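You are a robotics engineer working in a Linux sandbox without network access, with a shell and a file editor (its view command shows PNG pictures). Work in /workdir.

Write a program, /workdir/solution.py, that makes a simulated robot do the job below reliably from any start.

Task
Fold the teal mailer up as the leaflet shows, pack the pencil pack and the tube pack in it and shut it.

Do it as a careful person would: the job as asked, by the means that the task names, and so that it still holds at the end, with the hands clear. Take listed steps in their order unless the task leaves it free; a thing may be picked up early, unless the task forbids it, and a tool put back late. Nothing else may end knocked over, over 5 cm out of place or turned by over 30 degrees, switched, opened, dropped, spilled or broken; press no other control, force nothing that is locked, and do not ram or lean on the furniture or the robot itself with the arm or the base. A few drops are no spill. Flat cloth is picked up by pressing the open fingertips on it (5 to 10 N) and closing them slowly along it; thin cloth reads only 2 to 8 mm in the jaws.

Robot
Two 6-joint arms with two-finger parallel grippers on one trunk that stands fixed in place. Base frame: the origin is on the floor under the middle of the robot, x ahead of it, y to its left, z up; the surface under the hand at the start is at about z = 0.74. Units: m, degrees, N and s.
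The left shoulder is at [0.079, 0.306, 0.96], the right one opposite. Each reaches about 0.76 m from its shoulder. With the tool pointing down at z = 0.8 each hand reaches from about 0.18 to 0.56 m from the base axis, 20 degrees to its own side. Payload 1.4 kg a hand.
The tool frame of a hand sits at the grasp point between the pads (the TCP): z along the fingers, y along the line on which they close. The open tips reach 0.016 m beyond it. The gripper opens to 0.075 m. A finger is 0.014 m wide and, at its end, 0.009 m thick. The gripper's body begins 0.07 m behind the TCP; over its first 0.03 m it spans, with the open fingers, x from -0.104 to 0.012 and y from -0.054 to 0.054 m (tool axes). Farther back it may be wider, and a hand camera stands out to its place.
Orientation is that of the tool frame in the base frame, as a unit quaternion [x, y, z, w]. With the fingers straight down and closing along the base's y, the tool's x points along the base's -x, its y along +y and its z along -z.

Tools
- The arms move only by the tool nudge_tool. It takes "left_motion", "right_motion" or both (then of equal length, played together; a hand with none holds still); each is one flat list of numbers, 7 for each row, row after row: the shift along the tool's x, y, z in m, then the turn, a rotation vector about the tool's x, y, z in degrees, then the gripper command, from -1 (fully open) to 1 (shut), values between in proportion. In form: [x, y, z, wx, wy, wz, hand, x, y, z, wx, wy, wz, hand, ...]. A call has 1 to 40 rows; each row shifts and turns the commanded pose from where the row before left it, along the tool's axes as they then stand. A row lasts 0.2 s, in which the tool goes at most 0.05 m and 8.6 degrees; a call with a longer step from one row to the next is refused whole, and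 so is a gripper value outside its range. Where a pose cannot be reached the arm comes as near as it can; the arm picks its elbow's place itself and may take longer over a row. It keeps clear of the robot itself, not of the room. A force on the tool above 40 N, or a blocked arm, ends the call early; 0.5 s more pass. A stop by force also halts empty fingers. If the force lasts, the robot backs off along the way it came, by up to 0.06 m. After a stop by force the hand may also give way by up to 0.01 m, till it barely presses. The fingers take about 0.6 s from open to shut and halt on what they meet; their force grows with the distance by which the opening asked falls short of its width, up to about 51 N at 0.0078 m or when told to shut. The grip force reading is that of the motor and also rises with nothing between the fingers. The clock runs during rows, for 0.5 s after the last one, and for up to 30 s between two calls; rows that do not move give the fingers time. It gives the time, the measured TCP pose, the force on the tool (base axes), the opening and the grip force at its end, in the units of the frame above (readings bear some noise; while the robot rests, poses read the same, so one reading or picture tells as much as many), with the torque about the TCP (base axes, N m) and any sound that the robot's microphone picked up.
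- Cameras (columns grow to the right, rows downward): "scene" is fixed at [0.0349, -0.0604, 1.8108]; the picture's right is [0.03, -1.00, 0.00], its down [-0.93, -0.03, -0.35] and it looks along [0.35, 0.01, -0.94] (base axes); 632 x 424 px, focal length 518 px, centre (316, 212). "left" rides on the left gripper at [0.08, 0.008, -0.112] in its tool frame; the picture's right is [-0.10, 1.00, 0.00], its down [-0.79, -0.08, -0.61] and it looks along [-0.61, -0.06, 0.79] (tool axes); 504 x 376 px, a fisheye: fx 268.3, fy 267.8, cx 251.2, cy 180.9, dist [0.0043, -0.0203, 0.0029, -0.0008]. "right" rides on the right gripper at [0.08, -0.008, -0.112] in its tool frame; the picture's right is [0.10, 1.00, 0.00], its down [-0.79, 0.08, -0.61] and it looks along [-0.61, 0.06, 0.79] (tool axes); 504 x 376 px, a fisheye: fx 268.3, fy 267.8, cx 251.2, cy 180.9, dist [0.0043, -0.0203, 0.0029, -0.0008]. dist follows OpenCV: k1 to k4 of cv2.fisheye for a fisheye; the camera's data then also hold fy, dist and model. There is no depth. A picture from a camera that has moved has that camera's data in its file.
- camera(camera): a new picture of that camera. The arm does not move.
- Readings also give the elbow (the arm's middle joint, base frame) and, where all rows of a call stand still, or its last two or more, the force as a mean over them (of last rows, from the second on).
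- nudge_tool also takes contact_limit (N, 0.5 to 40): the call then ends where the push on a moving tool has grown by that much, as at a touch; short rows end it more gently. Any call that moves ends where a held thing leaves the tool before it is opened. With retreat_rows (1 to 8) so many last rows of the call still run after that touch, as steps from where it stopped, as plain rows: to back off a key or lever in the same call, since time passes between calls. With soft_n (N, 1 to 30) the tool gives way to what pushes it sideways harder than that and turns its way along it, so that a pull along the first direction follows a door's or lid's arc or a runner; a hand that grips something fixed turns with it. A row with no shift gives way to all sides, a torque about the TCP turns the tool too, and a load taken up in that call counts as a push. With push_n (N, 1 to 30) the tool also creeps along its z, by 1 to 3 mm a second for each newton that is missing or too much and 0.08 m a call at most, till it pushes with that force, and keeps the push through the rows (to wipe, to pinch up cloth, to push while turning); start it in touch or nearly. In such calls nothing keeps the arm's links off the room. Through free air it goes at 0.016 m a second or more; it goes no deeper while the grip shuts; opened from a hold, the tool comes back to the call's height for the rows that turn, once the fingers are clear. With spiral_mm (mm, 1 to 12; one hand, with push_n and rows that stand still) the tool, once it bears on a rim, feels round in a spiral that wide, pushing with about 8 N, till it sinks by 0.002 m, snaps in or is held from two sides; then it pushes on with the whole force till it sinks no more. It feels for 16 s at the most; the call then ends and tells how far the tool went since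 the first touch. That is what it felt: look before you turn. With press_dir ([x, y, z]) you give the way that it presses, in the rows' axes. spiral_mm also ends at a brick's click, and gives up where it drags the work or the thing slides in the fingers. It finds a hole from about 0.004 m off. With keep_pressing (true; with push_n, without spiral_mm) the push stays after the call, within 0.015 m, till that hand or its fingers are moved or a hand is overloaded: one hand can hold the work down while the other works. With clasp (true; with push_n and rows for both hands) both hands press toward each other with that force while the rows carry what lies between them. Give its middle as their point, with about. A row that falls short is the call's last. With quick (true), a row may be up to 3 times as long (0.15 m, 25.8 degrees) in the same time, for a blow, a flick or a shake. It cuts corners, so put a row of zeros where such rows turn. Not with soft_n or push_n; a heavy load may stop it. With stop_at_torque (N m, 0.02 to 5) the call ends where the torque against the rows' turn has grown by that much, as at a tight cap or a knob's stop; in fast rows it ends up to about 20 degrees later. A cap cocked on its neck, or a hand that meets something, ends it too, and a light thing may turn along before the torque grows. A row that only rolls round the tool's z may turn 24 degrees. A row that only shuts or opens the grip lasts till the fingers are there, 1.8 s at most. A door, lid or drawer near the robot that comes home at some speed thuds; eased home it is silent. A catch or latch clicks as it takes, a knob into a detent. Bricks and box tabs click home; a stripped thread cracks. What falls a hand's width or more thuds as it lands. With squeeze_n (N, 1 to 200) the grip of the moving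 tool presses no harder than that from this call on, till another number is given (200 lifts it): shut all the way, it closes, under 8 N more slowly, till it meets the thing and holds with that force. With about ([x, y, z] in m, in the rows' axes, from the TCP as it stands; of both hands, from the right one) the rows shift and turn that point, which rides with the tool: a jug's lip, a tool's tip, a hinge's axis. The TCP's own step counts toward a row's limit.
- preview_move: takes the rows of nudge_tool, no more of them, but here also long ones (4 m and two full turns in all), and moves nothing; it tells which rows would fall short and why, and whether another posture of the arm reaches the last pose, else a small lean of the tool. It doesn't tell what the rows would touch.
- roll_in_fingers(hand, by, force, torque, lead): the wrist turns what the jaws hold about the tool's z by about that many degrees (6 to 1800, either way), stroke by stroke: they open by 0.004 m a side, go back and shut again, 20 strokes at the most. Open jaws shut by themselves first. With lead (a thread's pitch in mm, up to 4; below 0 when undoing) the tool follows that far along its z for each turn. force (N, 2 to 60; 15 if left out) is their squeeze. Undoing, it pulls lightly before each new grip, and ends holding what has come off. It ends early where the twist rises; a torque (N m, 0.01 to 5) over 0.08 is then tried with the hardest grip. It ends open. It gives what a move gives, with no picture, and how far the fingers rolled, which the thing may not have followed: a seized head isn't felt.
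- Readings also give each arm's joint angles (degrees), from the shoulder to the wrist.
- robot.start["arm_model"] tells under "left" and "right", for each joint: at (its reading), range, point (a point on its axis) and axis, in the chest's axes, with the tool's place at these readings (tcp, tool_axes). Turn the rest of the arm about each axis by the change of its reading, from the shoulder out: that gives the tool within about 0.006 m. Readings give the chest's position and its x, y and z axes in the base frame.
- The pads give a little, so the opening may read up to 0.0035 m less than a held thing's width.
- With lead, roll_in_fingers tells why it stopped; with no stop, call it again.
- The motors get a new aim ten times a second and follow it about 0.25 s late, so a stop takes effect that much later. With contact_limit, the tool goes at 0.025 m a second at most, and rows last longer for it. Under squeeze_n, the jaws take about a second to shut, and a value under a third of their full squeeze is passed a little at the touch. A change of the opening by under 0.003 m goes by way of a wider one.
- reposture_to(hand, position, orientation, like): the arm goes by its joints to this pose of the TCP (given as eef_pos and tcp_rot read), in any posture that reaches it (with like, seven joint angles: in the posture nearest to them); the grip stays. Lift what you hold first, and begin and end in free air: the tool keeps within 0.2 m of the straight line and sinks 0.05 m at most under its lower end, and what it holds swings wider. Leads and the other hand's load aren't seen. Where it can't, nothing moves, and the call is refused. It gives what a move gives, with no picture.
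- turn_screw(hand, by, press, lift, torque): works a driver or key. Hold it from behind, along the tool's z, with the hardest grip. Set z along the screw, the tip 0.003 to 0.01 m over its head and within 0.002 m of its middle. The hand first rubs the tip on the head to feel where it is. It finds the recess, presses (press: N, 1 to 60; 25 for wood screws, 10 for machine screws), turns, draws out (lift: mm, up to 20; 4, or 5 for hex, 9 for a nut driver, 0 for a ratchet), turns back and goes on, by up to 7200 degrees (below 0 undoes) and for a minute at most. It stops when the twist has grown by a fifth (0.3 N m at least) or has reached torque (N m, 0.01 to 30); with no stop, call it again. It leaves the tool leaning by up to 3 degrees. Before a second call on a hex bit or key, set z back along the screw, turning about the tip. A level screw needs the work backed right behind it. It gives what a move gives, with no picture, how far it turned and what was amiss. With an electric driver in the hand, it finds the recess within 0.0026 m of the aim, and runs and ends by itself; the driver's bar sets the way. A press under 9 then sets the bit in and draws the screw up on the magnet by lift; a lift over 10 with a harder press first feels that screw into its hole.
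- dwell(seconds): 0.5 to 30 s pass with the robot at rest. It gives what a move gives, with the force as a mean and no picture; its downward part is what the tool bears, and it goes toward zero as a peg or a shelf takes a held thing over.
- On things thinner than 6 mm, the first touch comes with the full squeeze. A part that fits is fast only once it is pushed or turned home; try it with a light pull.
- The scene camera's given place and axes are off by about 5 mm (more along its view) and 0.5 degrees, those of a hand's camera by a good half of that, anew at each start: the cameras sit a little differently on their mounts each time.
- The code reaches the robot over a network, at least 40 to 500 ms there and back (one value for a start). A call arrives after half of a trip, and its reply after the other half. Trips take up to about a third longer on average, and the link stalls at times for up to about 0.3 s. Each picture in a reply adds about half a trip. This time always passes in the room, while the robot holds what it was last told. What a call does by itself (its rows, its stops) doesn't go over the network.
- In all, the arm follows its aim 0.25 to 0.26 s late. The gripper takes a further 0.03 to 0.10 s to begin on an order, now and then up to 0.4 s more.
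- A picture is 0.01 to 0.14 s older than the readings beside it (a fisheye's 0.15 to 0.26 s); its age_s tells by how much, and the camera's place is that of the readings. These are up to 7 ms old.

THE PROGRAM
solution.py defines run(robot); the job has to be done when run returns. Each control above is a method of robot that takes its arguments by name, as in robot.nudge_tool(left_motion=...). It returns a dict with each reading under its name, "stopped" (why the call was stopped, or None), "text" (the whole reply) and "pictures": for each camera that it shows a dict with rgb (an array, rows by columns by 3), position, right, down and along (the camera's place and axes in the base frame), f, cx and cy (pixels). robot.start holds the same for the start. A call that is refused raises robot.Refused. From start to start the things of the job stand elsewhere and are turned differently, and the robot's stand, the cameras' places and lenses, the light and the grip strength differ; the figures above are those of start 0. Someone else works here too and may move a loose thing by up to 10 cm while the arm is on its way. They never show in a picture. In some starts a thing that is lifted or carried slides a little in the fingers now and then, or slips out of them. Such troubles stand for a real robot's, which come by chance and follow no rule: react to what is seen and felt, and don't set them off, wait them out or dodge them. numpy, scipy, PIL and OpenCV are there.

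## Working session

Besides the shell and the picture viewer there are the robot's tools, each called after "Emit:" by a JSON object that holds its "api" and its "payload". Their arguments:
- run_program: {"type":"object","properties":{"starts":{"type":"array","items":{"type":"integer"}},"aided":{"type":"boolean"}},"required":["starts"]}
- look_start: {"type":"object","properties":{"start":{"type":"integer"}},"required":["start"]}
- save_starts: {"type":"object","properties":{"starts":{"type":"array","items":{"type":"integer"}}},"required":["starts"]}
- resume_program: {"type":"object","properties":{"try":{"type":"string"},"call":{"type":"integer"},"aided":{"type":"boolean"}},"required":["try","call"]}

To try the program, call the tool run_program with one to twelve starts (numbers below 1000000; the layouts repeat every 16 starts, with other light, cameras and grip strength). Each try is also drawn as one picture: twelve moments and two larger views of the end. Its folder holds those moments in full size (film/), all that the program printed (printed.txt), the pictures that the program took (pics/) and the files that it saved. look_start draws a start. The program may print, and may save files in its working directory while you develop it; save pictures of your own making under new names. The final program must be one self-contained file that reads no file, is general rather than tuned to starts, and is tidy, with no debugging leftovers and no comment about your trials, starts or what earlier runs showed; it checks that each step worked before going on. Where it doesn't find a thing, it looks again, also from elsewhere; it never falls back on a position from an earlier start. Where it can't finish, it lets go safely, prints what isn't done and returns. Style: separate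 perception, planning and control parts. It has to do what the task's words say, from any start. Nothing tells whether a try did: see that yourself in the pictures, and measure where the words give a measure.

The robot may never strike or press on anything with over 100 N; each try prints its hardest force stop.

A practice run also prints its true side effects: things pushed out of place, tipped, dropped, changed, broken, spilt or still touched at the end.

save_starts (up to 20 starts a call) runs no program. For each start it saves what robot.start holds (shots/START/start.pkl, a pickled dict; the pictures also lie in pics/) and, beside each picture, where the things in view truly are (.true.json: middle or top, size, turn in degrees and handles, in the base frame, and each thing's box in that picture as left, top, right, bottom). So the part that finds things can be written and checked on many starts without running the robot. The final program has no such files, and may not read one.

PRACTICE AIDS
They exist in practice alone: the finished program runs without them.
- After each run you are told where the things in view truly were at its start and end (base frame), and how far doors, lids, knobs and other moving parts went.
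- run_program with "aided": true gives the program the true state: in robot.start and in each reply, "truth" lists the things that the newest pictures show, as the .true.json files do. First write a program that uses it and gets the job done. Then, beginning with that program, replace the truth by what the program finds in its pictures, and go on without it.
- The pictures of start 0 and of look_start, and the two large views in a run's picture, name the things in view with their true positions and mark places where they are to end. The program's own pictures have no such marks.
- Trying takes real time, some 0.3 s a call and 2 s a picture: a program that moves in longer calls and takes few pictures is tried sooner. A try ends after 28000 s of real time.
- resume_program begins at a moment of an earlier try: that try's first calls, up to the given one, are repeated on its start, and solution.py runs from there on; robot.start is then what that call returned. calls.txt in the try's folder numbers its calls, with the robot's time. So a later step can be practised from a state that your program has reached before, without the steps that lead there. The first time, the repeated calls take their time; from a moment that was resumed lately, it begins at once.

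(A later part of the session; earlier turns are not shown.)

```bash
cd /workdir; head -qn1 runs/074*/log.txt; tail -qn1 runs/074*/log.txt; grep -h "HOP" runs/074*/log.txt; for r in 074_start0 074_start14 074_start7; do echo $r; grep -h "pinch:\(7\|10\|13\|16\|19\)<" runs/$r/log.txt | cut -c1-150 | sed 's/<[a-z_]* t[0-9/]*//'; done
```

```text
Mon Dec 21 14:23:04 2026
Mon Dec 21 14:23:04 2026
Mon Dec 21 14:23:04 2026
wall {'nudge_tool': 313, 'camera': 61} cpu 86
wall {'nudge_tool': 801, 'camera': 91} cpu 154
wall {'nudge_tool': 792, 'camera': 74} cpu 123
   HOP pinch ('inner+', 'right', 1, -30, 0) hold ('inner+', 'right', 1, -30, 0) False 62 to [390 -150 -132] goal [360 -100 -175] margin 26 10.2s
   HOP pinch ('front', 'right', -1, -30, 0) hold ('front', 'right', -1, 30, 0) False 88 to [360 -100 -175] goal [360 -100 -175] margin 26 0.4s
   HOP pinch ('front', 'right', -1, -30, 0) hold ('front', 'right', -1, 30, 0) False 88 to [360 -100 -175] goal [360 -100 -175] margin 26 0.6s
   HOP pinch ('front', 'right', -1, -30, 0) hold ('front', 'right', -1, 30, 0) False 88 to [360 -100 -175] goal [360 -100 -175] margin 26 0.6s
   HOP pinch ('front', 'right', -1, -30, 0) hold ('front', 'right', -1, 30, 0) False 88 to [360 -100 -175] goal [360 -100 -175] margin 27 0.7s
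   HOP pinch ('inner+', 'right', -1, -30, 0) hold ('inner+', 'left', -1, 30, 20) False 62 to [390 0 140] goal [360 -100 -175] margin 25 8.1s
   HOP pinch ('inner+', 'right', -1, -30, 0) hold ('inner+', 'left', -1, 30, 20) False 62 to [390 0 139] goal [360 -100 -175] margin 25 5.1s
   HOP pinch ('front', 'left', -1, -60, -20) hold ('front', 'left', -1, -30, -20) False 88 to [360 -100 -175] goal [360 -100 -175] margin 8 4.6s
   HOP pinch None hold ('front', 'right', -1, -30, -20) True 88 to [400 0 -90] goal [400 0 -90] margin 38 0.1s
   HOP pinch ('inner-', 'left', -1, -30, 0) hold ('inner-', 'left', -1, -30, -20) False 62 to [368 0 -147] goal [360 -100 -175] margin 18 8.6s
   HOP pinch ('front', 'right', -1, 30, 0) hold ('front', 'left', -1, 60, 0) False 88 to [360 -100 -175] goal [360 -100 -175] margin 15 0.5s
   HOP pinch ('front', 'right', -1, 30, 0) hold ('front', 'left', -1, 60, 0) False 88 to [360 -100 -175] goal [360 -100 -175] margin 17 0.6s
   HOP pinch None hold ('front', 'right', -1, -30, 0) True 88 to [365 0 -90] goal [365 0 -90] margin 21 0.0s
074_start0
27 pinch:7 [343 -154 -101]  |R[138 33 1] e[5 3 -1] r[1 -3 -0] F[-8 0 30] w73.9 
28 pinch:10 [340 -162 -101]  |R[143 32 1] e[6 2 -0] r[0 -3 0] F[-3 -1 30] w64.8 
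29 pinch:13 [340 -162 -101] in+=2 top+=3 |R[143 33 2] e[-3 3 1] r[1 1 0] F[0 -1 24] w64.3 
30 pinch:16 [340 -162 -101] in+=46 top+=5 |R[139 34 -0] e[-5 4 -3] r[1 1 0] F[-0 -1 26] w57.9 
31 pinch:19 [340 -162 -101] in+=18 top+=2 |R[147 34 8] e[6 4 6] r[0 -1 1] F[3 0 15] w73.6 
45 pinch:7 [396 -139 -131]  |R[34 -37 -0] e[4 -4 -2] r[-2 -0 0] F[2 5 29] w74.1 
46 pinch:10 [394 -137 -131]  |R[34 -40 -0] e[4 -3 -0] r[-2 -0 0] F[0 3 29] w66.6 
47 pinch:13 [394 -137 -131] front=4 |R[33 -38 0] e[3 3 1] r[1 -1 -0] F[1 -0 28] w66.3 
48 pinch:16 [394 -137 -131] front=9 |R[33 -31 -6] e[3 8 -6] r[2 -0 1] F[1 -0 25] w53.8 
49 pinch:19 [394 -137 -131]  |R[34 -43 7] e[4 -7 9] r[-1 -1 0] F[0 -3 15] w74.0 
61 pinch:7 [394 -137 -131]  |R[31 -37 -1] e[1 -5 -3] r[-2 0 -0] F[-1 6 28] w73.9 
62 pinch:10 [394 -137 -131]  |R[33 -33 5] e[3 4 6] r[-1 -1 -0] F[-0 0 0] w68.8 {'stopped': 'stopped in row 2 (right hand): the force on t
SETBACK pinch:10<hop stopped in row 2 (right hand): the force on the tool passed its limit at 40 N (the readings are from after the stop); the command
71 pinch:7 [396 -139 -131]  |R[27 -42 -0] e[-3 -5 -2] r[-2 1 0] F[0 6 29] w74.8 {'stops so far': '1, the hardest at 40 N'}
72 pinch:10 [395 -138 -131]  |R[30 -37 5] e[0 5 5] r[-0 -0 0] F[-1 2 2] w71.4 {'stopped': 'stopped in row 2 (right hand): the force on th
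SETBACK pinch:10<hop stopped in row 2 (right hand): the force on the tool passed its limit at 40 N (the readings are from after the stop); the command
81 pinch:7 [395 -138 -131]  |R[30 -44 -0] e[0 -6 -2] r[-2 0 0] F[1 5 30] w75.1 {'stops so far': '2, the hardest at 40 N'}
82 pinch:10 [394 -138 -131]  |R[36 -41 5] e[6 4 5] r[-1 -1 -0] F[-1 -1 1] w69.9 {'stopped': 'stopped in row 2 (right hand): the force on 
SETBACK pinch:10<hop stopped in row 2 (right hand): the force on the tool passed its limit at 40 N (the readings are from after the stop); the command
074_start14
24 pinch:7 [467 -60 139]  |R[137 34 -0] e[4 4 -2] r[1 -3 -1] F[-4 0 27] w74.4 
25 pinch:10 [463 -56 139]  |R[140 33 0] e[3 3 0] r[1 -3 -1] F[-4 0 28] w66.3 
26 pinch:13 [463 -56 139] in+=2 top+=2 |R[138 33 1] e[-4 3 0] r[0 1 -1] F[-0 -2 25] w66.0 
27 pinch:16 [463 -56 139] in+=47 top+=6 |R[135 33 -3] e[-3 3 -4] r[1 1 0] F[-2 -1 26] w59.9 
28 pinch:19 [463 -56 140] in+=19 top+=2 |R[142 32 5] e[5 2 7] r[1 -2 -0] F[2 0 16] w74.1 
42 pinch:7 [464 -57 139]  |L[63 -35 -1] e[3 -2 -3] r[-2 -1 0] F[0 3 28] w74.3 {'stops so far': '1, the hardest at 40 N'}
43 pinch:10 [464 -56 139]  |L[63 -37 -0] e[3 -2 0] r[-2 -1 0] F[2 3 29] w68.3 {'stops so far': '1, the hardest at 40 N'}
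44 pinch:13 [464 -56 139] front=4 |L[63 -35 -0] e[3 3 0] r[1 -0 -0] F[-2 -2 25] w67.9 {'stops so far': '1, the hardest at 40 N'}
45 pinch:16 [464 -56 139] front=48 |L[67 -33 -5] e[7 2 -5] r[1 -2 0] F[-2 -1 22] w60.2 {'stops so far': '1, the hardest at 40 N'}
46 pinch:19 [464 -56 139] front=20 |L[63 -41 4] e[3 -5 6] r[-2 -1 0] F[4 -0 16] w73.3 {'stops so far': '1, the hardest at 40 N'}
73 pinch:7 [391 -31 -179]  |R[40 187 -2] e[5 3 -4] r[2 -1 0] F[-1 -5 28] w74.5 {'stops so far': '1, the hardest at 40 N'}
74 pinch:10 [390 -35 -179]  |R[42 190 -3] e[7 3 -1] r[2 -1 0] F[-1 -3 30] w67.2 {'stops so far': '1, the hardest at 40 N'}
75 pinch:13 [390 -35 -179] tuck=6 |R[39 188 -2] e[4 -3 1] r[-1 -1 0] F[-0 0 22] w66.6 {'stops so far': '1, the hardest at 40 N'}
76 pinch:16 [390 -35 -179] tuck=67 |R[38 185 -7] e[3 -4 -5] r[-1 -0 0] F[1 1 25] w52.8 {'stops so far': '1, the hardest at 40 N'}
77 pinch:19 [390 -35 -179] tuck=31 |R[38 197 7] e[3 8 9] r[2 -1 1] F[0 4 14] w73.7 {'stops so far': '1, the hardest at 40 N'}
074_start7
27 pinch:7 [317 66 -131]  |L[-136 -29 3] e[-3 1 1] r[-1 3 -0] F[8 -3 32] w74.0 
28 pinch:10 [320 69 -131]  |L[-140 -28 4] e[-3 2 0] r[-1 2 -0] F[3 -1 23] w63.8 
29 pinch:13 [321 69 -131] in-=2 top-=3 |L[-141 -28 3] e[2 2 -0] r[1 -1 -0] F[1 -0 26] w63.5 
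30 pinch:16 [321 69 -131] in-=45 top-=6 |L[-138 -30 -0] e[2 -0 -4] r[-0 -1 0] F[1 -1 29] w57.9 
31 pinch:19 [321 69 -131] in-=17 top-=2 |L[-146 -27 8] e[-6 3 7] r[-0 2 -0] F[0 0 19] w74.2 
47 pinch:7 [346 -8 -144]  |R[-27 -35 -1] e[3 -2 -3] r[-2 -1 -0] F[0 5 28] w74.6 
48 pinch:10 [345 -6 -144]  |R[-27 -37 -1] e[3 -2 -0] r[-2 -1 -0] F[2 2 28] w68.9 
49 pinch:13 [345 -6 -144] front=5 |R[-28 -34 -1] e[2 3 0] r[1 -0 -0] F[0 -0 24] w68.6 
50 pinch:16 [345 -6 -144] front=8 |R[-28 -27 -10] e[2 8 -9] r[2 -0 0] F[-1 -0 24] w50.9 
51 pinch:19 [345 -6 -144]  |R[-29 -41 6] e[1 -7 11] r[-2 -0 -0] F[2 -2 16] w73.4 
64 pinch:7 [345 -7 -144]  |R[-28 -35 -1] e[2 -2 -3] r[-2 -1 -0] F[1 3 27] w74.4 
65 pinch:10 [344 -5 -144]  |R[-28 -37 -1] e[2 -2 -0] r[-2 -1 -0] F[-0 2 28] w66.3 
66 pinch:13 [344 -5 -144] front=13 |R[-30 -36 -1] e[0 3 0] r[1 -0 -1] F[-1 -1 24] w65.9 
67 pinch:16 [344 -5 -144] front=60 |R[-29 -32 -5] e[1 4 -5] r[1 -0 -1] F[-1 1 26] w58.6 
68 pinch:19 [344 -5 -144] front=26 |R[-31 -40 4] e[-1 -5 7] r[-1 -1 -1] F[2 -0 16] w74.1 
96 pinch:7 [363 -29 -180]  |R[38 188 -2] e[3 4 -4] r[2 -0 -0] F[1 -6 26] w74.3 
97 pinch:10 [362 -33 -180]  |R[39 191 -3] e[4 3 -1] r[2 -1 -0] F[1 -6 30] w67.1 
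98 pinch:13 [362 -33 -180] tuck=7 |R[38 190 -2] e[3 -2 0] r[-1 -1 0] F[2 1 24] w65.8 
99 pinch:16 [363 -34 -180]  |R[38 182 -12] e[3 -9 -10] r[-2 -0 -2] F[1 -0 24] w44.3 
100 pinch:19 [363 -34 -180]  |R[38 198 8] e[3 9 13] r[2 -2 1] F[-1 3 18] w73.9 
118 pinch:7 [362 -33 -179]  |R[37 186 -2] e[2 3 -4] r[2 -0 0] F[0 -6 28] w74.5 
119 pinch:10 [362 -37 -179]  |R[39 190 -3] e[4 3 -1] r[2 -0 0] F[-1 -4 30] w66.5 
120 pinch:13 [362 -37 -179] tuck=15 |R[37 190 -2] e[2 -2 1] r[-1 -0 0] F[1 -0 23] w65.1 
121 pinch:16 [362 -37 -179] tuck=75 |R[37 184 -8] e[2 -6 -6] r[-1 0 -1] F[2 -2 26] w51.1 
122 pinch:19 [362 -37 -179] tuck=35 |R[37 198 6] e[2 9 9] r[2 -1 1] F[1 3 16] w74.0 
```

```bash
cd /workdir; wc -l src/*.py; ls
```

```text
   264 src/a_geometry.py
   170 src/b1_finding.py
   154 src/b2_planning.py
   261 src/b3_strokes.py
   210 src/b4_plans.py
   431 src/b_perception.py
   176 src/c_control.py
   365 src/d_skills.py
   230 src/e_job.py
  2261 total
dev
old
pics
runs
shots
solution.py
src
start0
tmp
```

```bash
cd /workdir; cat src/d_skills.py
```

```text
from c_control import *


class Flaps:
    """Pinching up, clamping and bending the flaps of the blank, and carrying it by them."""

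    def __init__(self, rig):
        self.rig = rig

    def pinch(self, handle):
        """One finger holds the flap's root down while the other tips its edge up."""
        rig, hand, arm = self.rig, handle.hand, self.rig.arms[handle.hand]
        M = rig.approach(hand, lambda M: [handle.pinching(M, handle.root, w) for w in (60, 22)], squeeze_n=200)
        rig.move(hand, handle.pinching(M, handle.root, 10), shift=0.004)
        x = handle.root - 0.7 * (handle.where(M, arm.pose, handle.HEEL)[0] - handle.root)
        rig.move(hand, handle.pinching(M, x, 3, press=1), shift=0.002)
        rig.move(hand, handle.pinching(M, handle.where(M, arm.pose, handle.HEEL)[0], 2, press=handle.PRESS))
        rig.expect(20, {handle.name: 15})
        x, w = handle.where(M, arm.pose, handle.HEEL)
        rig.move(hand, handle.pinching(M, x, w, 0, handle.PRESS, handle.HEEL + 2.5, handle.length - 5), hold=4, squeeze_n=12)
        heel = -(arm.width / 2 + FINGER) / MM
        x, w = handle.where(M, arm.pose, heel)
        rig.move(hand, handle.pinching(M, x, w, 0.15, handle.PRESS, heel, handle.length - 6), degrees=0.7)
        heel = -(arm.width / 2 + FINGER) / MM
        x, w = handle.where(M, arm.pose, heel)
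        rig.move(hand, [handle.pinching(M, x, w, t, handle.PRESS, heel, handle.length - 6) for t in np.arange(2, 7) / 6], degrees=4.5)
        heel = -(arm.width / 2 + FINGER) / MM
        x, w = handle.where(M, arm.pose, heel)
        rig.move(hand, handle.pinching(M, x, w, 1, handle.PRESS / 2, heel), hold=2, squeeze_n=200)
        rig.move(hand, [handle.pinching(M, x, w, t, 0, heel) for w, t in ((3, 1), (25, 0.85), (70, 0.1))], shift=0.02)
        rig.belief.disturb(3 * MM, 2)

    def clamp(self, handle, standing, depth=DEPTH):
        """Close the jaws on a lifted flap; gives the angle at which they hold it."""
        rig, hand = self.rig, handle.hand

        def entry(M):
            return handle.entry(M, max(rig.belief.angle(handle.name), 20), depth, standing)

        ways = entry(rig.approach(hand, lambda M: entry(M)["near"], squeeze_n=200))
        need(rig.belief.angle(handle.name) > (28 if standing else 13), f"the {handle.name} flap lies too low to be clamped")
        rig.expect(20, {handle.name: 45})
        rig.move(hand, ways["astride"], shift=0.012 if standing else 0.008)
        rig.move(hand, ways["close"], 0.006, 4, 1)
        self.check_clamp(handle)
        return 88 if standing else 62

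    def check_clamp(self, handle):
        need(0.7 * MM < self.rig.arms[handle.hand].width < 5.5 * MM, f"the {handle.name} flap is not in the jaws")

    def bend(self, handle, M, start, end, depth=DEPTH):
        angles = np.linspace(start, end, int(abs(end - start) / 8) + 2)[1:]
        self.rig.move(handle.hand, [handle.held(M, a, depth, press=1 + 3 * (a > 125)) for a in angles], degrees=7)

    def carry(self, handle, path, angle, depth=DEPTH):
        self.rig.belief.expect_place(path[len(path) // 2], 0.06, 25)
        self.rig.move(handle.hand, [handle.held(M, angle, depth, up=2) for M in path], 0.03, 7)
        self.check_clamp(handle)
        self.rig.belief.expect_place(path[-1], 7 * MM, 3.5)

    def release(self, handle, M, angle, rest, depth=DEPTH):
        """Ease the flap back toward its rest as far as the arm can follow, and let it go."""
        rig, hand = self.rig, handle.hand
        eased = next((a for a in np.arange(max(rest + 8, 45), angle, 5)
                      if least_comfort(hand, [handle.held(M, a, d) for d in (depth, -30)]) > 8), angle)
        self.bend(handle, M, angle, eased, depth)
        rig.move(hand, handle.held(M, eased, depth, 30), hold=2)
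        rig.move(hand, next((way for way in (handle.held(M, eased, d, 30) for d in (-30, -15)) if comfort(hand, way) > 3),
                            handle.held(M, eased, -5, 30)), shift=0.02)
        rig.expect(8, {handle.name: rest})
        rig.belief.disturb((eased - rest) * 0.3 * MM, 2)

    def hop(self, hop):
        rig, handle = self.rig, hop.handle
        if hop.pinch:
            self.pinch(hop.pinch)
            if hop.pinch.hand != handle.hand:
                rig.retire(hop.pinch.hand)
        before = rig.belief.angle(handle.name) * (not hop.pinch)
        angle = self.clamp(handle, hop.standing)
        M, shape = rig.M, apply(inverse(rig.M), rig.belief.points())
        if hop.angle != angle:
            self.bend(handle, M, angle, hop.angle)
        path = slide(M, hop.path[-1], shape, rig.room)
        self.carry(handle, path, hop.angle)
        self.release(handle, path[-1], hop.angle, max(before, rest_angle(hop.angle)))

    def crease_front(self, stations):
        """Bend the front wall far over, so that it stays up, and bring the blank to the next station."""
        rig, side = self.rig, stations.side
        handle, depth = Handle("front", HAND_AT[side], -side, -30 * side), 15
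        angle = self.clamp(handle, True, depth)
        M = rig.M
        rig.expect(20, {"front": 70})
        self.bend(handle, M, angle, 154, depth)
        self.bend(handle, M, 154, 88, depth)
        path = slide(M, stations.back, apply(inverse(M), rig.belief.points()), rig.room)
        self.carry(handle, path, 88, depth)
        self.release(handle, path[-1], 88, 78, depth)
        rig.expect(3, {"front ear+": -2, "front ear-": -2})

    def crease_back(self, side):
        """With the floor held down, pull the back wall up by the tuck and push it far over by the lid."""
        rig, hand, holder = self.rig, HAND_AT[side], HAND_AT[-side]
        if rig.belief.angle("tuck") < 18:
            margin, handle = Porter(rig.belief, rig.room).pinch("tuck", rig.M)
            need(margin > 2, "the tuck flap is out of reach")
            self.pinch(handle)
        M = rig.approach(holder, lambda M: [floor_hold(M, side, up) for up in (90, 40)])
        rig.move(holder, floor_hold(M, side, 2, 1), shift=0.008)
        rig.move(holder, floor_hold(M, side, 0, 20))
        rig.expect(8, {"front": min(rig.belief.angle("front"), 70)})
        self.clamp(Handle("tuck", hand, side, 0, -10), False)
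        handle = Handle("back", hand, side, 0, -10)
        ways = back_wall_ways(rig.M, handle)
        rig.expect(25, {"back": 45, "lid": -15, "tuck": 20})
        rig.move(hand, ways["pull"] + ways["lower"])
        self.check_clamp(handle)
        rig.move(hand, ways["open"], hold=2)
        rig.move(hand, ways["slide"], shift=0.015)
        rig.move(hand, ways["clamp"], hold=3)
        self.check_clamp(handle)
        rig.expect(20, {"back ear+": -25, "back ear-": -25})
        rig.move(hand, ways["fold"], shift=0.015)
        for way in ways["crease"]:
            rig.move(hand, way, hold=1)
        rig.move(hand, ways["stand"], shift=0.015)
        rig.move(hand, ways["free"], hold=2)
        rig.move_together({hand: ways["leave"], holder: [floor_hold(M, side, up) for up in (0, 30, 100)]}, shift=0.02)
        rig.expect(6, {"back": 86, "lid": -42, "tuck": 11})
        rig.expect(12, {"back ear+": -40, "back ear-": -40})
        rig.belief.disturb(4 * MM, 2)


class Sides:
    """Turning the ears in and rolling the side walls over them."""

    def __init__(self, rig):
        self.rig = rig

    def hold_front(self, side, u, w, lean, press):
        rig, hand = self.rig, HAND_AT[side]
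        M = rig.approach(hand, lambda M: [front_hold(M, side, u, 85, lean, 35, rig.belief.angle("front"))], squeeze_n=200)
        rig.move(hand, [front_hold(M, side, u, 45, lean, 35, rig.belief.angle("front")), front_hold(M, side, u, w, lean, 35)], shift=0.015)
        rig.move(hand, front_hold(M, side, u, w, lean), hold=3)
        need(0.7 * MM < rig.arms[hand].width < 5.5 * MM, "the front wall is not in the jaws")
        rig.move(hand, front_hold(M, side, u, w, lean, press=press))
        rig.expect(3, {"front": 89})
        rig.belief.disturb(3 * MM, 2)

    def hold_wall(self, side):
        rig, hand = self.rig, HAND_AT[side]
        M = rig.approach(hand, lambda M: [wall_hold(M, side, 30, 65)], squeeze_n=200)
        rig.move(hand, wall_hold(M, side, 30), shift=0.015)
        self.stay_on_wall(side)

    def stay_on_wall(self, side):
        rig, hand = self.rig, HAND_AT[side]
        rig.move(hand, wall_hold(rig.M, side, 7), hold=3, squeeze_n=200)
        rig.move(hand, wall_hold(rig.M, side, 7, press=10))

    def turn_ear(self, side, wall):
        rig, hand, name = self.rig, HAND_AT[side], wall + " ear" + TAG[side]
        for attempt in range(4):
            M = rig.approach(hand, lambda M: ear_ways(M, side, wall)["above"])
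            if rig.belief.angle(name) > (80 if attempt < 2 else 70):
                return
            ways = ear_ways(M, side, wall)
            rig.expect(35, {name: 65})
            for part, shift in (("behind", 0.015), ("hook", 0.012), ("sweep", 0.010), ("leave", 0.015)):
                rig.move(hand, ways[part], shift)
            rig.expect(5, {n: rig.belief.angle(n) for n in ("back", "lid")})
        raise Setback(f"the {name} does not stay turned in")

    def stand_back_wall(self, side):
        """Take the back ear and set its wall square."""
        rig, hand = self.rig, HAND_AT[side]
        M = rig.approach(hand, lambda M: [ear_grip(M, side, rig.belief.angle("back"), 34, 45)])
        wall = rig.belief.angle("back")
        rig.move(hand, [ear_grip(M, side, wall, 34), ear_grip(M, side, wall, 0)], shift=0.012, hold=2)
        rig.move(hand, ear_grip(M, side, 93, 0, press=3), degrees=3)
        rig.move(hand, [ear_grip(M, side, 90, 0), ear_grip(M, side, 90, 30)], hold=2)
        rig.move(hand, ear_grip(M, side, 90, 30, 45), shift=0.02)
        rig.expect(3, {"back": 87})

    def roll_wall(self, side):
        """The holder tips the box so that a fingertip gets under the side flap, which is then rolled over the ears."""
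        rig, hand, holder = self.rig, HAND_AT[side], HAND_AT[-side]
        creases = [name + TAG[side] for name in ("outer", "top", "inner")]
        M = rig.approach(hand, lambda M: [side_tip(M, side, 240, 60)])
        hold, curl = inverse(M) @ rig.arms[holder].way.T, rig.belief.angle(creases[2])
        rig.move(hand, side_tip(M, side, 228, 14), shift=0.015)
        rig.move(holder, [Way(M @ hold), Way(tilted(M, side, 9) @ hold)], degrees=3)
        rig.move(hand, [side_tip(M, side, 196, 15), side_tip(M, side, 190, 22)], shift=0.012)
        rig.move(holder, [Way(M @ hold), Way(M @ hold, force=-10 * UP)], degrees=3)
        rig.expect(30, dict.fromkeys(creases, 45))
        ways = [side_way(M, side, key, curl) for key in SIDE_KEYS]
        rig.move(hand, ways[:5], 0.012, 4)
        rig.move(hand, ways[5:-2], 0.012, 4)
        rig.move(hand, Way(ways[-2].T, 0), 0.012, 4, 5, squeeze_n=22)
        rig.move(hand, Way(ways[-1].T, 0, -3 * UP), degrees=3, hold=3, squeeze_n=8)
        need(6 * MM < rig.arms[hand].width < 13 * MM, "the side wall is not doubled up in the jaws")
        rig.expect(1.5, {creases[0]: 90})
        rig.expect(4, {creases[1]: 76, creases[2]: 103})
        rig.expect(2, {wall + " ear" + TAG[side]: 90 for wall in ("front", "back")})
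        rig.belief.disturb(3 * MM, 2)

    def press_ridge(self, side):
        """Press on a side wall till its tab clicks into the floor; tells whether it did."""
        rig, hand, clicks = self.rig, HAND_AT[side], self.rig.clicks
        M = rig.approach(hand, lambda M: [ridge_way(M, side, 105)])
        rig.move(hand, ridge_way(M, side, 66), shift=0.015)
        for press in (6, 13, 19):
            rig.move(hand, ridge_way(M, side, 62, press))
            if rig.clicks > clicks:
                break
        rig.move(hand, [ridge_way(M, side, 64), ridge_way(M, side, 105)], shift=0.015)
        return rig.clicks > clicks


class Packs:
    """Picking the packs up and setting them down."""

    def __init__(self, rig):
        self.rig = rig

    def spot(self, pack, hand, expected, radius=0.16):
        """A pack's pose from a hand's camera, if it lies near the expected one."""
        rig = self.rig
        P, quality = find_pack(rig.sighting(rig.view(hand)), pack, rig.room, expected[2, 3], expected[:3, 3], radius)
        return P @ pose(R=turn(UP, 180 * (apart(P, expected)[1] > 90))) if quality > 0.55 else None

    def take(self, pack, P, plan, opening):
        """Lift a pack lying at P as planned; the plan is made again if a close look finds it elsewhere."""
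        rig = self.rig
        for _ in range(3):
            transfer = plan(P)
            need(transfer, f"the {pack.name} cannot be gripped where it lies")
            hand, arm = transfer.hand, rig.arms[transfer.hand]
            rig.retire(OTHER[hand])
            rig.go(hand, Way(shifted(P @ transfer.pick, UP * 0.075), OPEN), squeeze_n=200)
            expected, P = P, self.spot(pack, hand, P)
            rig.room.packs.pop(pack, None)
            if P is None:
                rig.room.empty.setdefault(pack, []).append(expected[:3, 3])
                raise Setback(f"the {pack.name} is no longer there")
            if apart(P, expected)[0] < 0.025 and apart(P, expected)[1] < 10:
                break
        else:
            raise Setback(f"the {pack.name} does not keep still")
        pick = P @ transfer.pick
        rig.move(hand, [Way(shifted(pick, UP * 0.04), opening), Way(shifted(pick, -UP * 0.006), force=-3 * UP)], shift=0.012)
        pick = shifted(pick, UP * np.clip(arm.pose[2, 3] - pick[2, 3] + 0.006, -0.008, 0.004))
        rig.move(hand, [Way(pick), Way(pick), Way(pick, 0)], hold=6, squeeze_n=30)
        self.check_grip(pack, hand)
        rig.move(hand, Way(shifted(pick, UP * 0.075)), shift=0.02)
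        return transfer

    def put(self, pack, transfer, place):
        """Set the held pack down with the hand at this pose; gives the pack's pose."""
        rig, hand, arm = self.rig, transfer.hand, self.rig.arms[transfer.hand]
        self.check_grip(pack, hand)
        rig.move(hand, [Way(shifted(place, UP * up)) for up in (0.06, 0.012)] + [Way(place, force=-3 * UP)], shift=0.012)
        self.check_grip(pack, hand)
        here, slack = arm.pose, pack.size[1] + 0.009
        rig.move(hand, [Way(here)] + [Way(here, slack) for _ in range(4)] + [Way(shifted(here, UP * 0.065)), Way(shifted(here, UP * 0.085), OPEN)],
                 shift=0.02, squeeze_n=200)
        Q = here @ inverse(transfer.grip)
        return pose([*Q[:2, 3], (place @ inverse(transfer.grip))[2, 3]], turn(UP, yaw_of(Q)))

    def set_aside(self, pack, P, plan):
        transfer = self.take(pack, P, plan, 0.07)
        self.rig.move(transfer.hand, self.rig.route(transfer.hand, Way(shifted(transfer.place, UP * 0.075))), shift=0.03)
        self.rig.room.packs[pack] = self.put(pack, transfer, transfer.place)

    def stow(self, pack, P, plan, opening):
        """Move a pack into the mailer, which is looked at again from just above, and see where it has come to lie."""
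        rig, room = self.rig, self.rig.room
        transfer = self.take(pack, P, plan, opening)
        place = inverse(rig.M) @ transfer.place

        def above(M):
            room.packs[pack] = M @ shifted(place, UP * 0.085) @ inverse(transfer.grip)
            return [Way(M @ shifted(place, UP * 0.085))]

        try:
            M = rig.approach(transfer.hand, above, but=pack, shift=0.03)
        finally:
            del room.packs[pack]
        expected = self.put(pack, transfer, M @ place)
        seen = self.spot(pack, transfer.hand, expected, 0.09)
        room.packed[pack] = inverse(M) @ (expected if seen is None else seen)

    def check_grip(self, pack, hand):
        need(abs(self.rig.arms[hand].width - pack.size[1] + 2 * MM) < 6 * MM, f"the {pack.name} is not in the jaws")


class Lid:
    """Standing the lid up, turning its wings and tuck flap in, and lowering it."""

    def __init__(self, rig):
        self.rig = rig

    def stand(self):
        rig = self.rig

        def ways(M):
            return raise_lid_ways(M, rig.belief.angle("back") + rig.belief.angle("lid"))

        way = ways(rig.approach("right", lambda M: [backed(ways(M)["astride"][0], 0.11)], squeeze_n=200))
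        rig.expect(20, {"lid": -25})
        rig.move("right", way["astride"], shift=0.015)
        rig.move("right", way["raise"], 0.010, 5)
        rig.move("right", way["clamp"], hold=3)
        need(0.7 * MM < rig.arms["right"].width < 5.5 * MM, "the lid is not in the jaws")
        rig.move("right", way["hold"])
        rig.expect(3, {"back": 90, "lid": -1})
        rig.expect(6, {"tuck": 6})

    def turn_wing(self, wing):
        rig, hand = self.rig, wing.hand
        ways = wing.ways(rig.approach(hand, lambda M: wing.ways(M)["above"]))
        rig.expect(35, {wing.name: 60})
        rig.move(hand, ways["behind"], shift=0.02)
        rig.move(hand, ways["turn"], shift=0.008)
        rig.move(hand, ways["roll"], shift=0.008)
        rig.move(hand, ways["clamp"], shift=0.008, hold=3)
        need(2.6 * MM < rig.arms[hand].width < 8 * MM, f"the {hand} wing is not folded against the lid")
        rig.move(hand, ways["hold"])
        rig.expect(2, {wing.name: 172})
        rig.belief.disturb(3 * MM, 2)

    def leave_wing(self, wing):
        self.rig.move(wing.hand, wing.ways(self.rig.M)["leave"], shift=0.012)
        self.rig.expect(10, {wing.name: 96})

    def lower(self):
        """The left hand turns the lid while the right one keeps the tuck flap bent, till it is inside the front wall."""
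        rig = self.rig
        M = rig.approach("right", lambda M: [backed(tuck_way(M, 0, -15, 4), 0, 0.035)])
        rig.expect(35, {"tuck": 50})
        rig.move("right", tuck_way(M, 0, -15, 4), shift=0.02)
        rig.move("right", [tuck_way(M, 0, *key) for key in TUCK_KEYS], shift=0.008)
        rig.expect(35, {"lid": 30})
        for keys in STEER_KEYS:
            rig.move_together(dict(zip(HANDS, map(list, zip(*(steer_ways(M, *key) for key in keys))))), shift=0.02)

        def clamp(opening=0, p=LEFT_WING.clamp, force=(0, 0, 0)):
            return LEFT_WING.on_lid(M, p, 71, opening, force)

        rig.move_together({"left": clamp(force=(0, 0, 2)), "right": [tuck_way(M, 71, 100, -22, 28, 0), tuck_way(M, 71, 100, -22, 22, 0, 12),
                                                                   at(M, (0, -64, 120), aim(35, -15, 0))]}, shift=0.012)
        rig.move("right", [lid_top(M, -30, 112), lid_top(M, -32, 93, 2)], shift=0.008)
        rig.move("left", [clamp(8), clamp(8), clamp(12, (75, 68, 0)), clamp(12, (125, 95, -4))], shift=0.01)
        rig.expect(10, {LEFT_WING.name: 100})
        self.press_down(M)

    def press_down(self, M):
        rig = self.rig
        rig.move("right", [lid_top(M, -34, 80, 3), lid_top(M, -36, 65, 5)], shift=0.006)
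        rig.move("right", lid_top(M, -36, 62, 7), shift=0.003)
        rig.move("right", [lid_top(M, -36, w) for w in (66, 80, 130)], shift=0.008)
        rig.expect(20, {"lid": 80})
        rig.expect(8, {"tuck": 88})
        rig.belief.disturb(8 * MM, 5)
```

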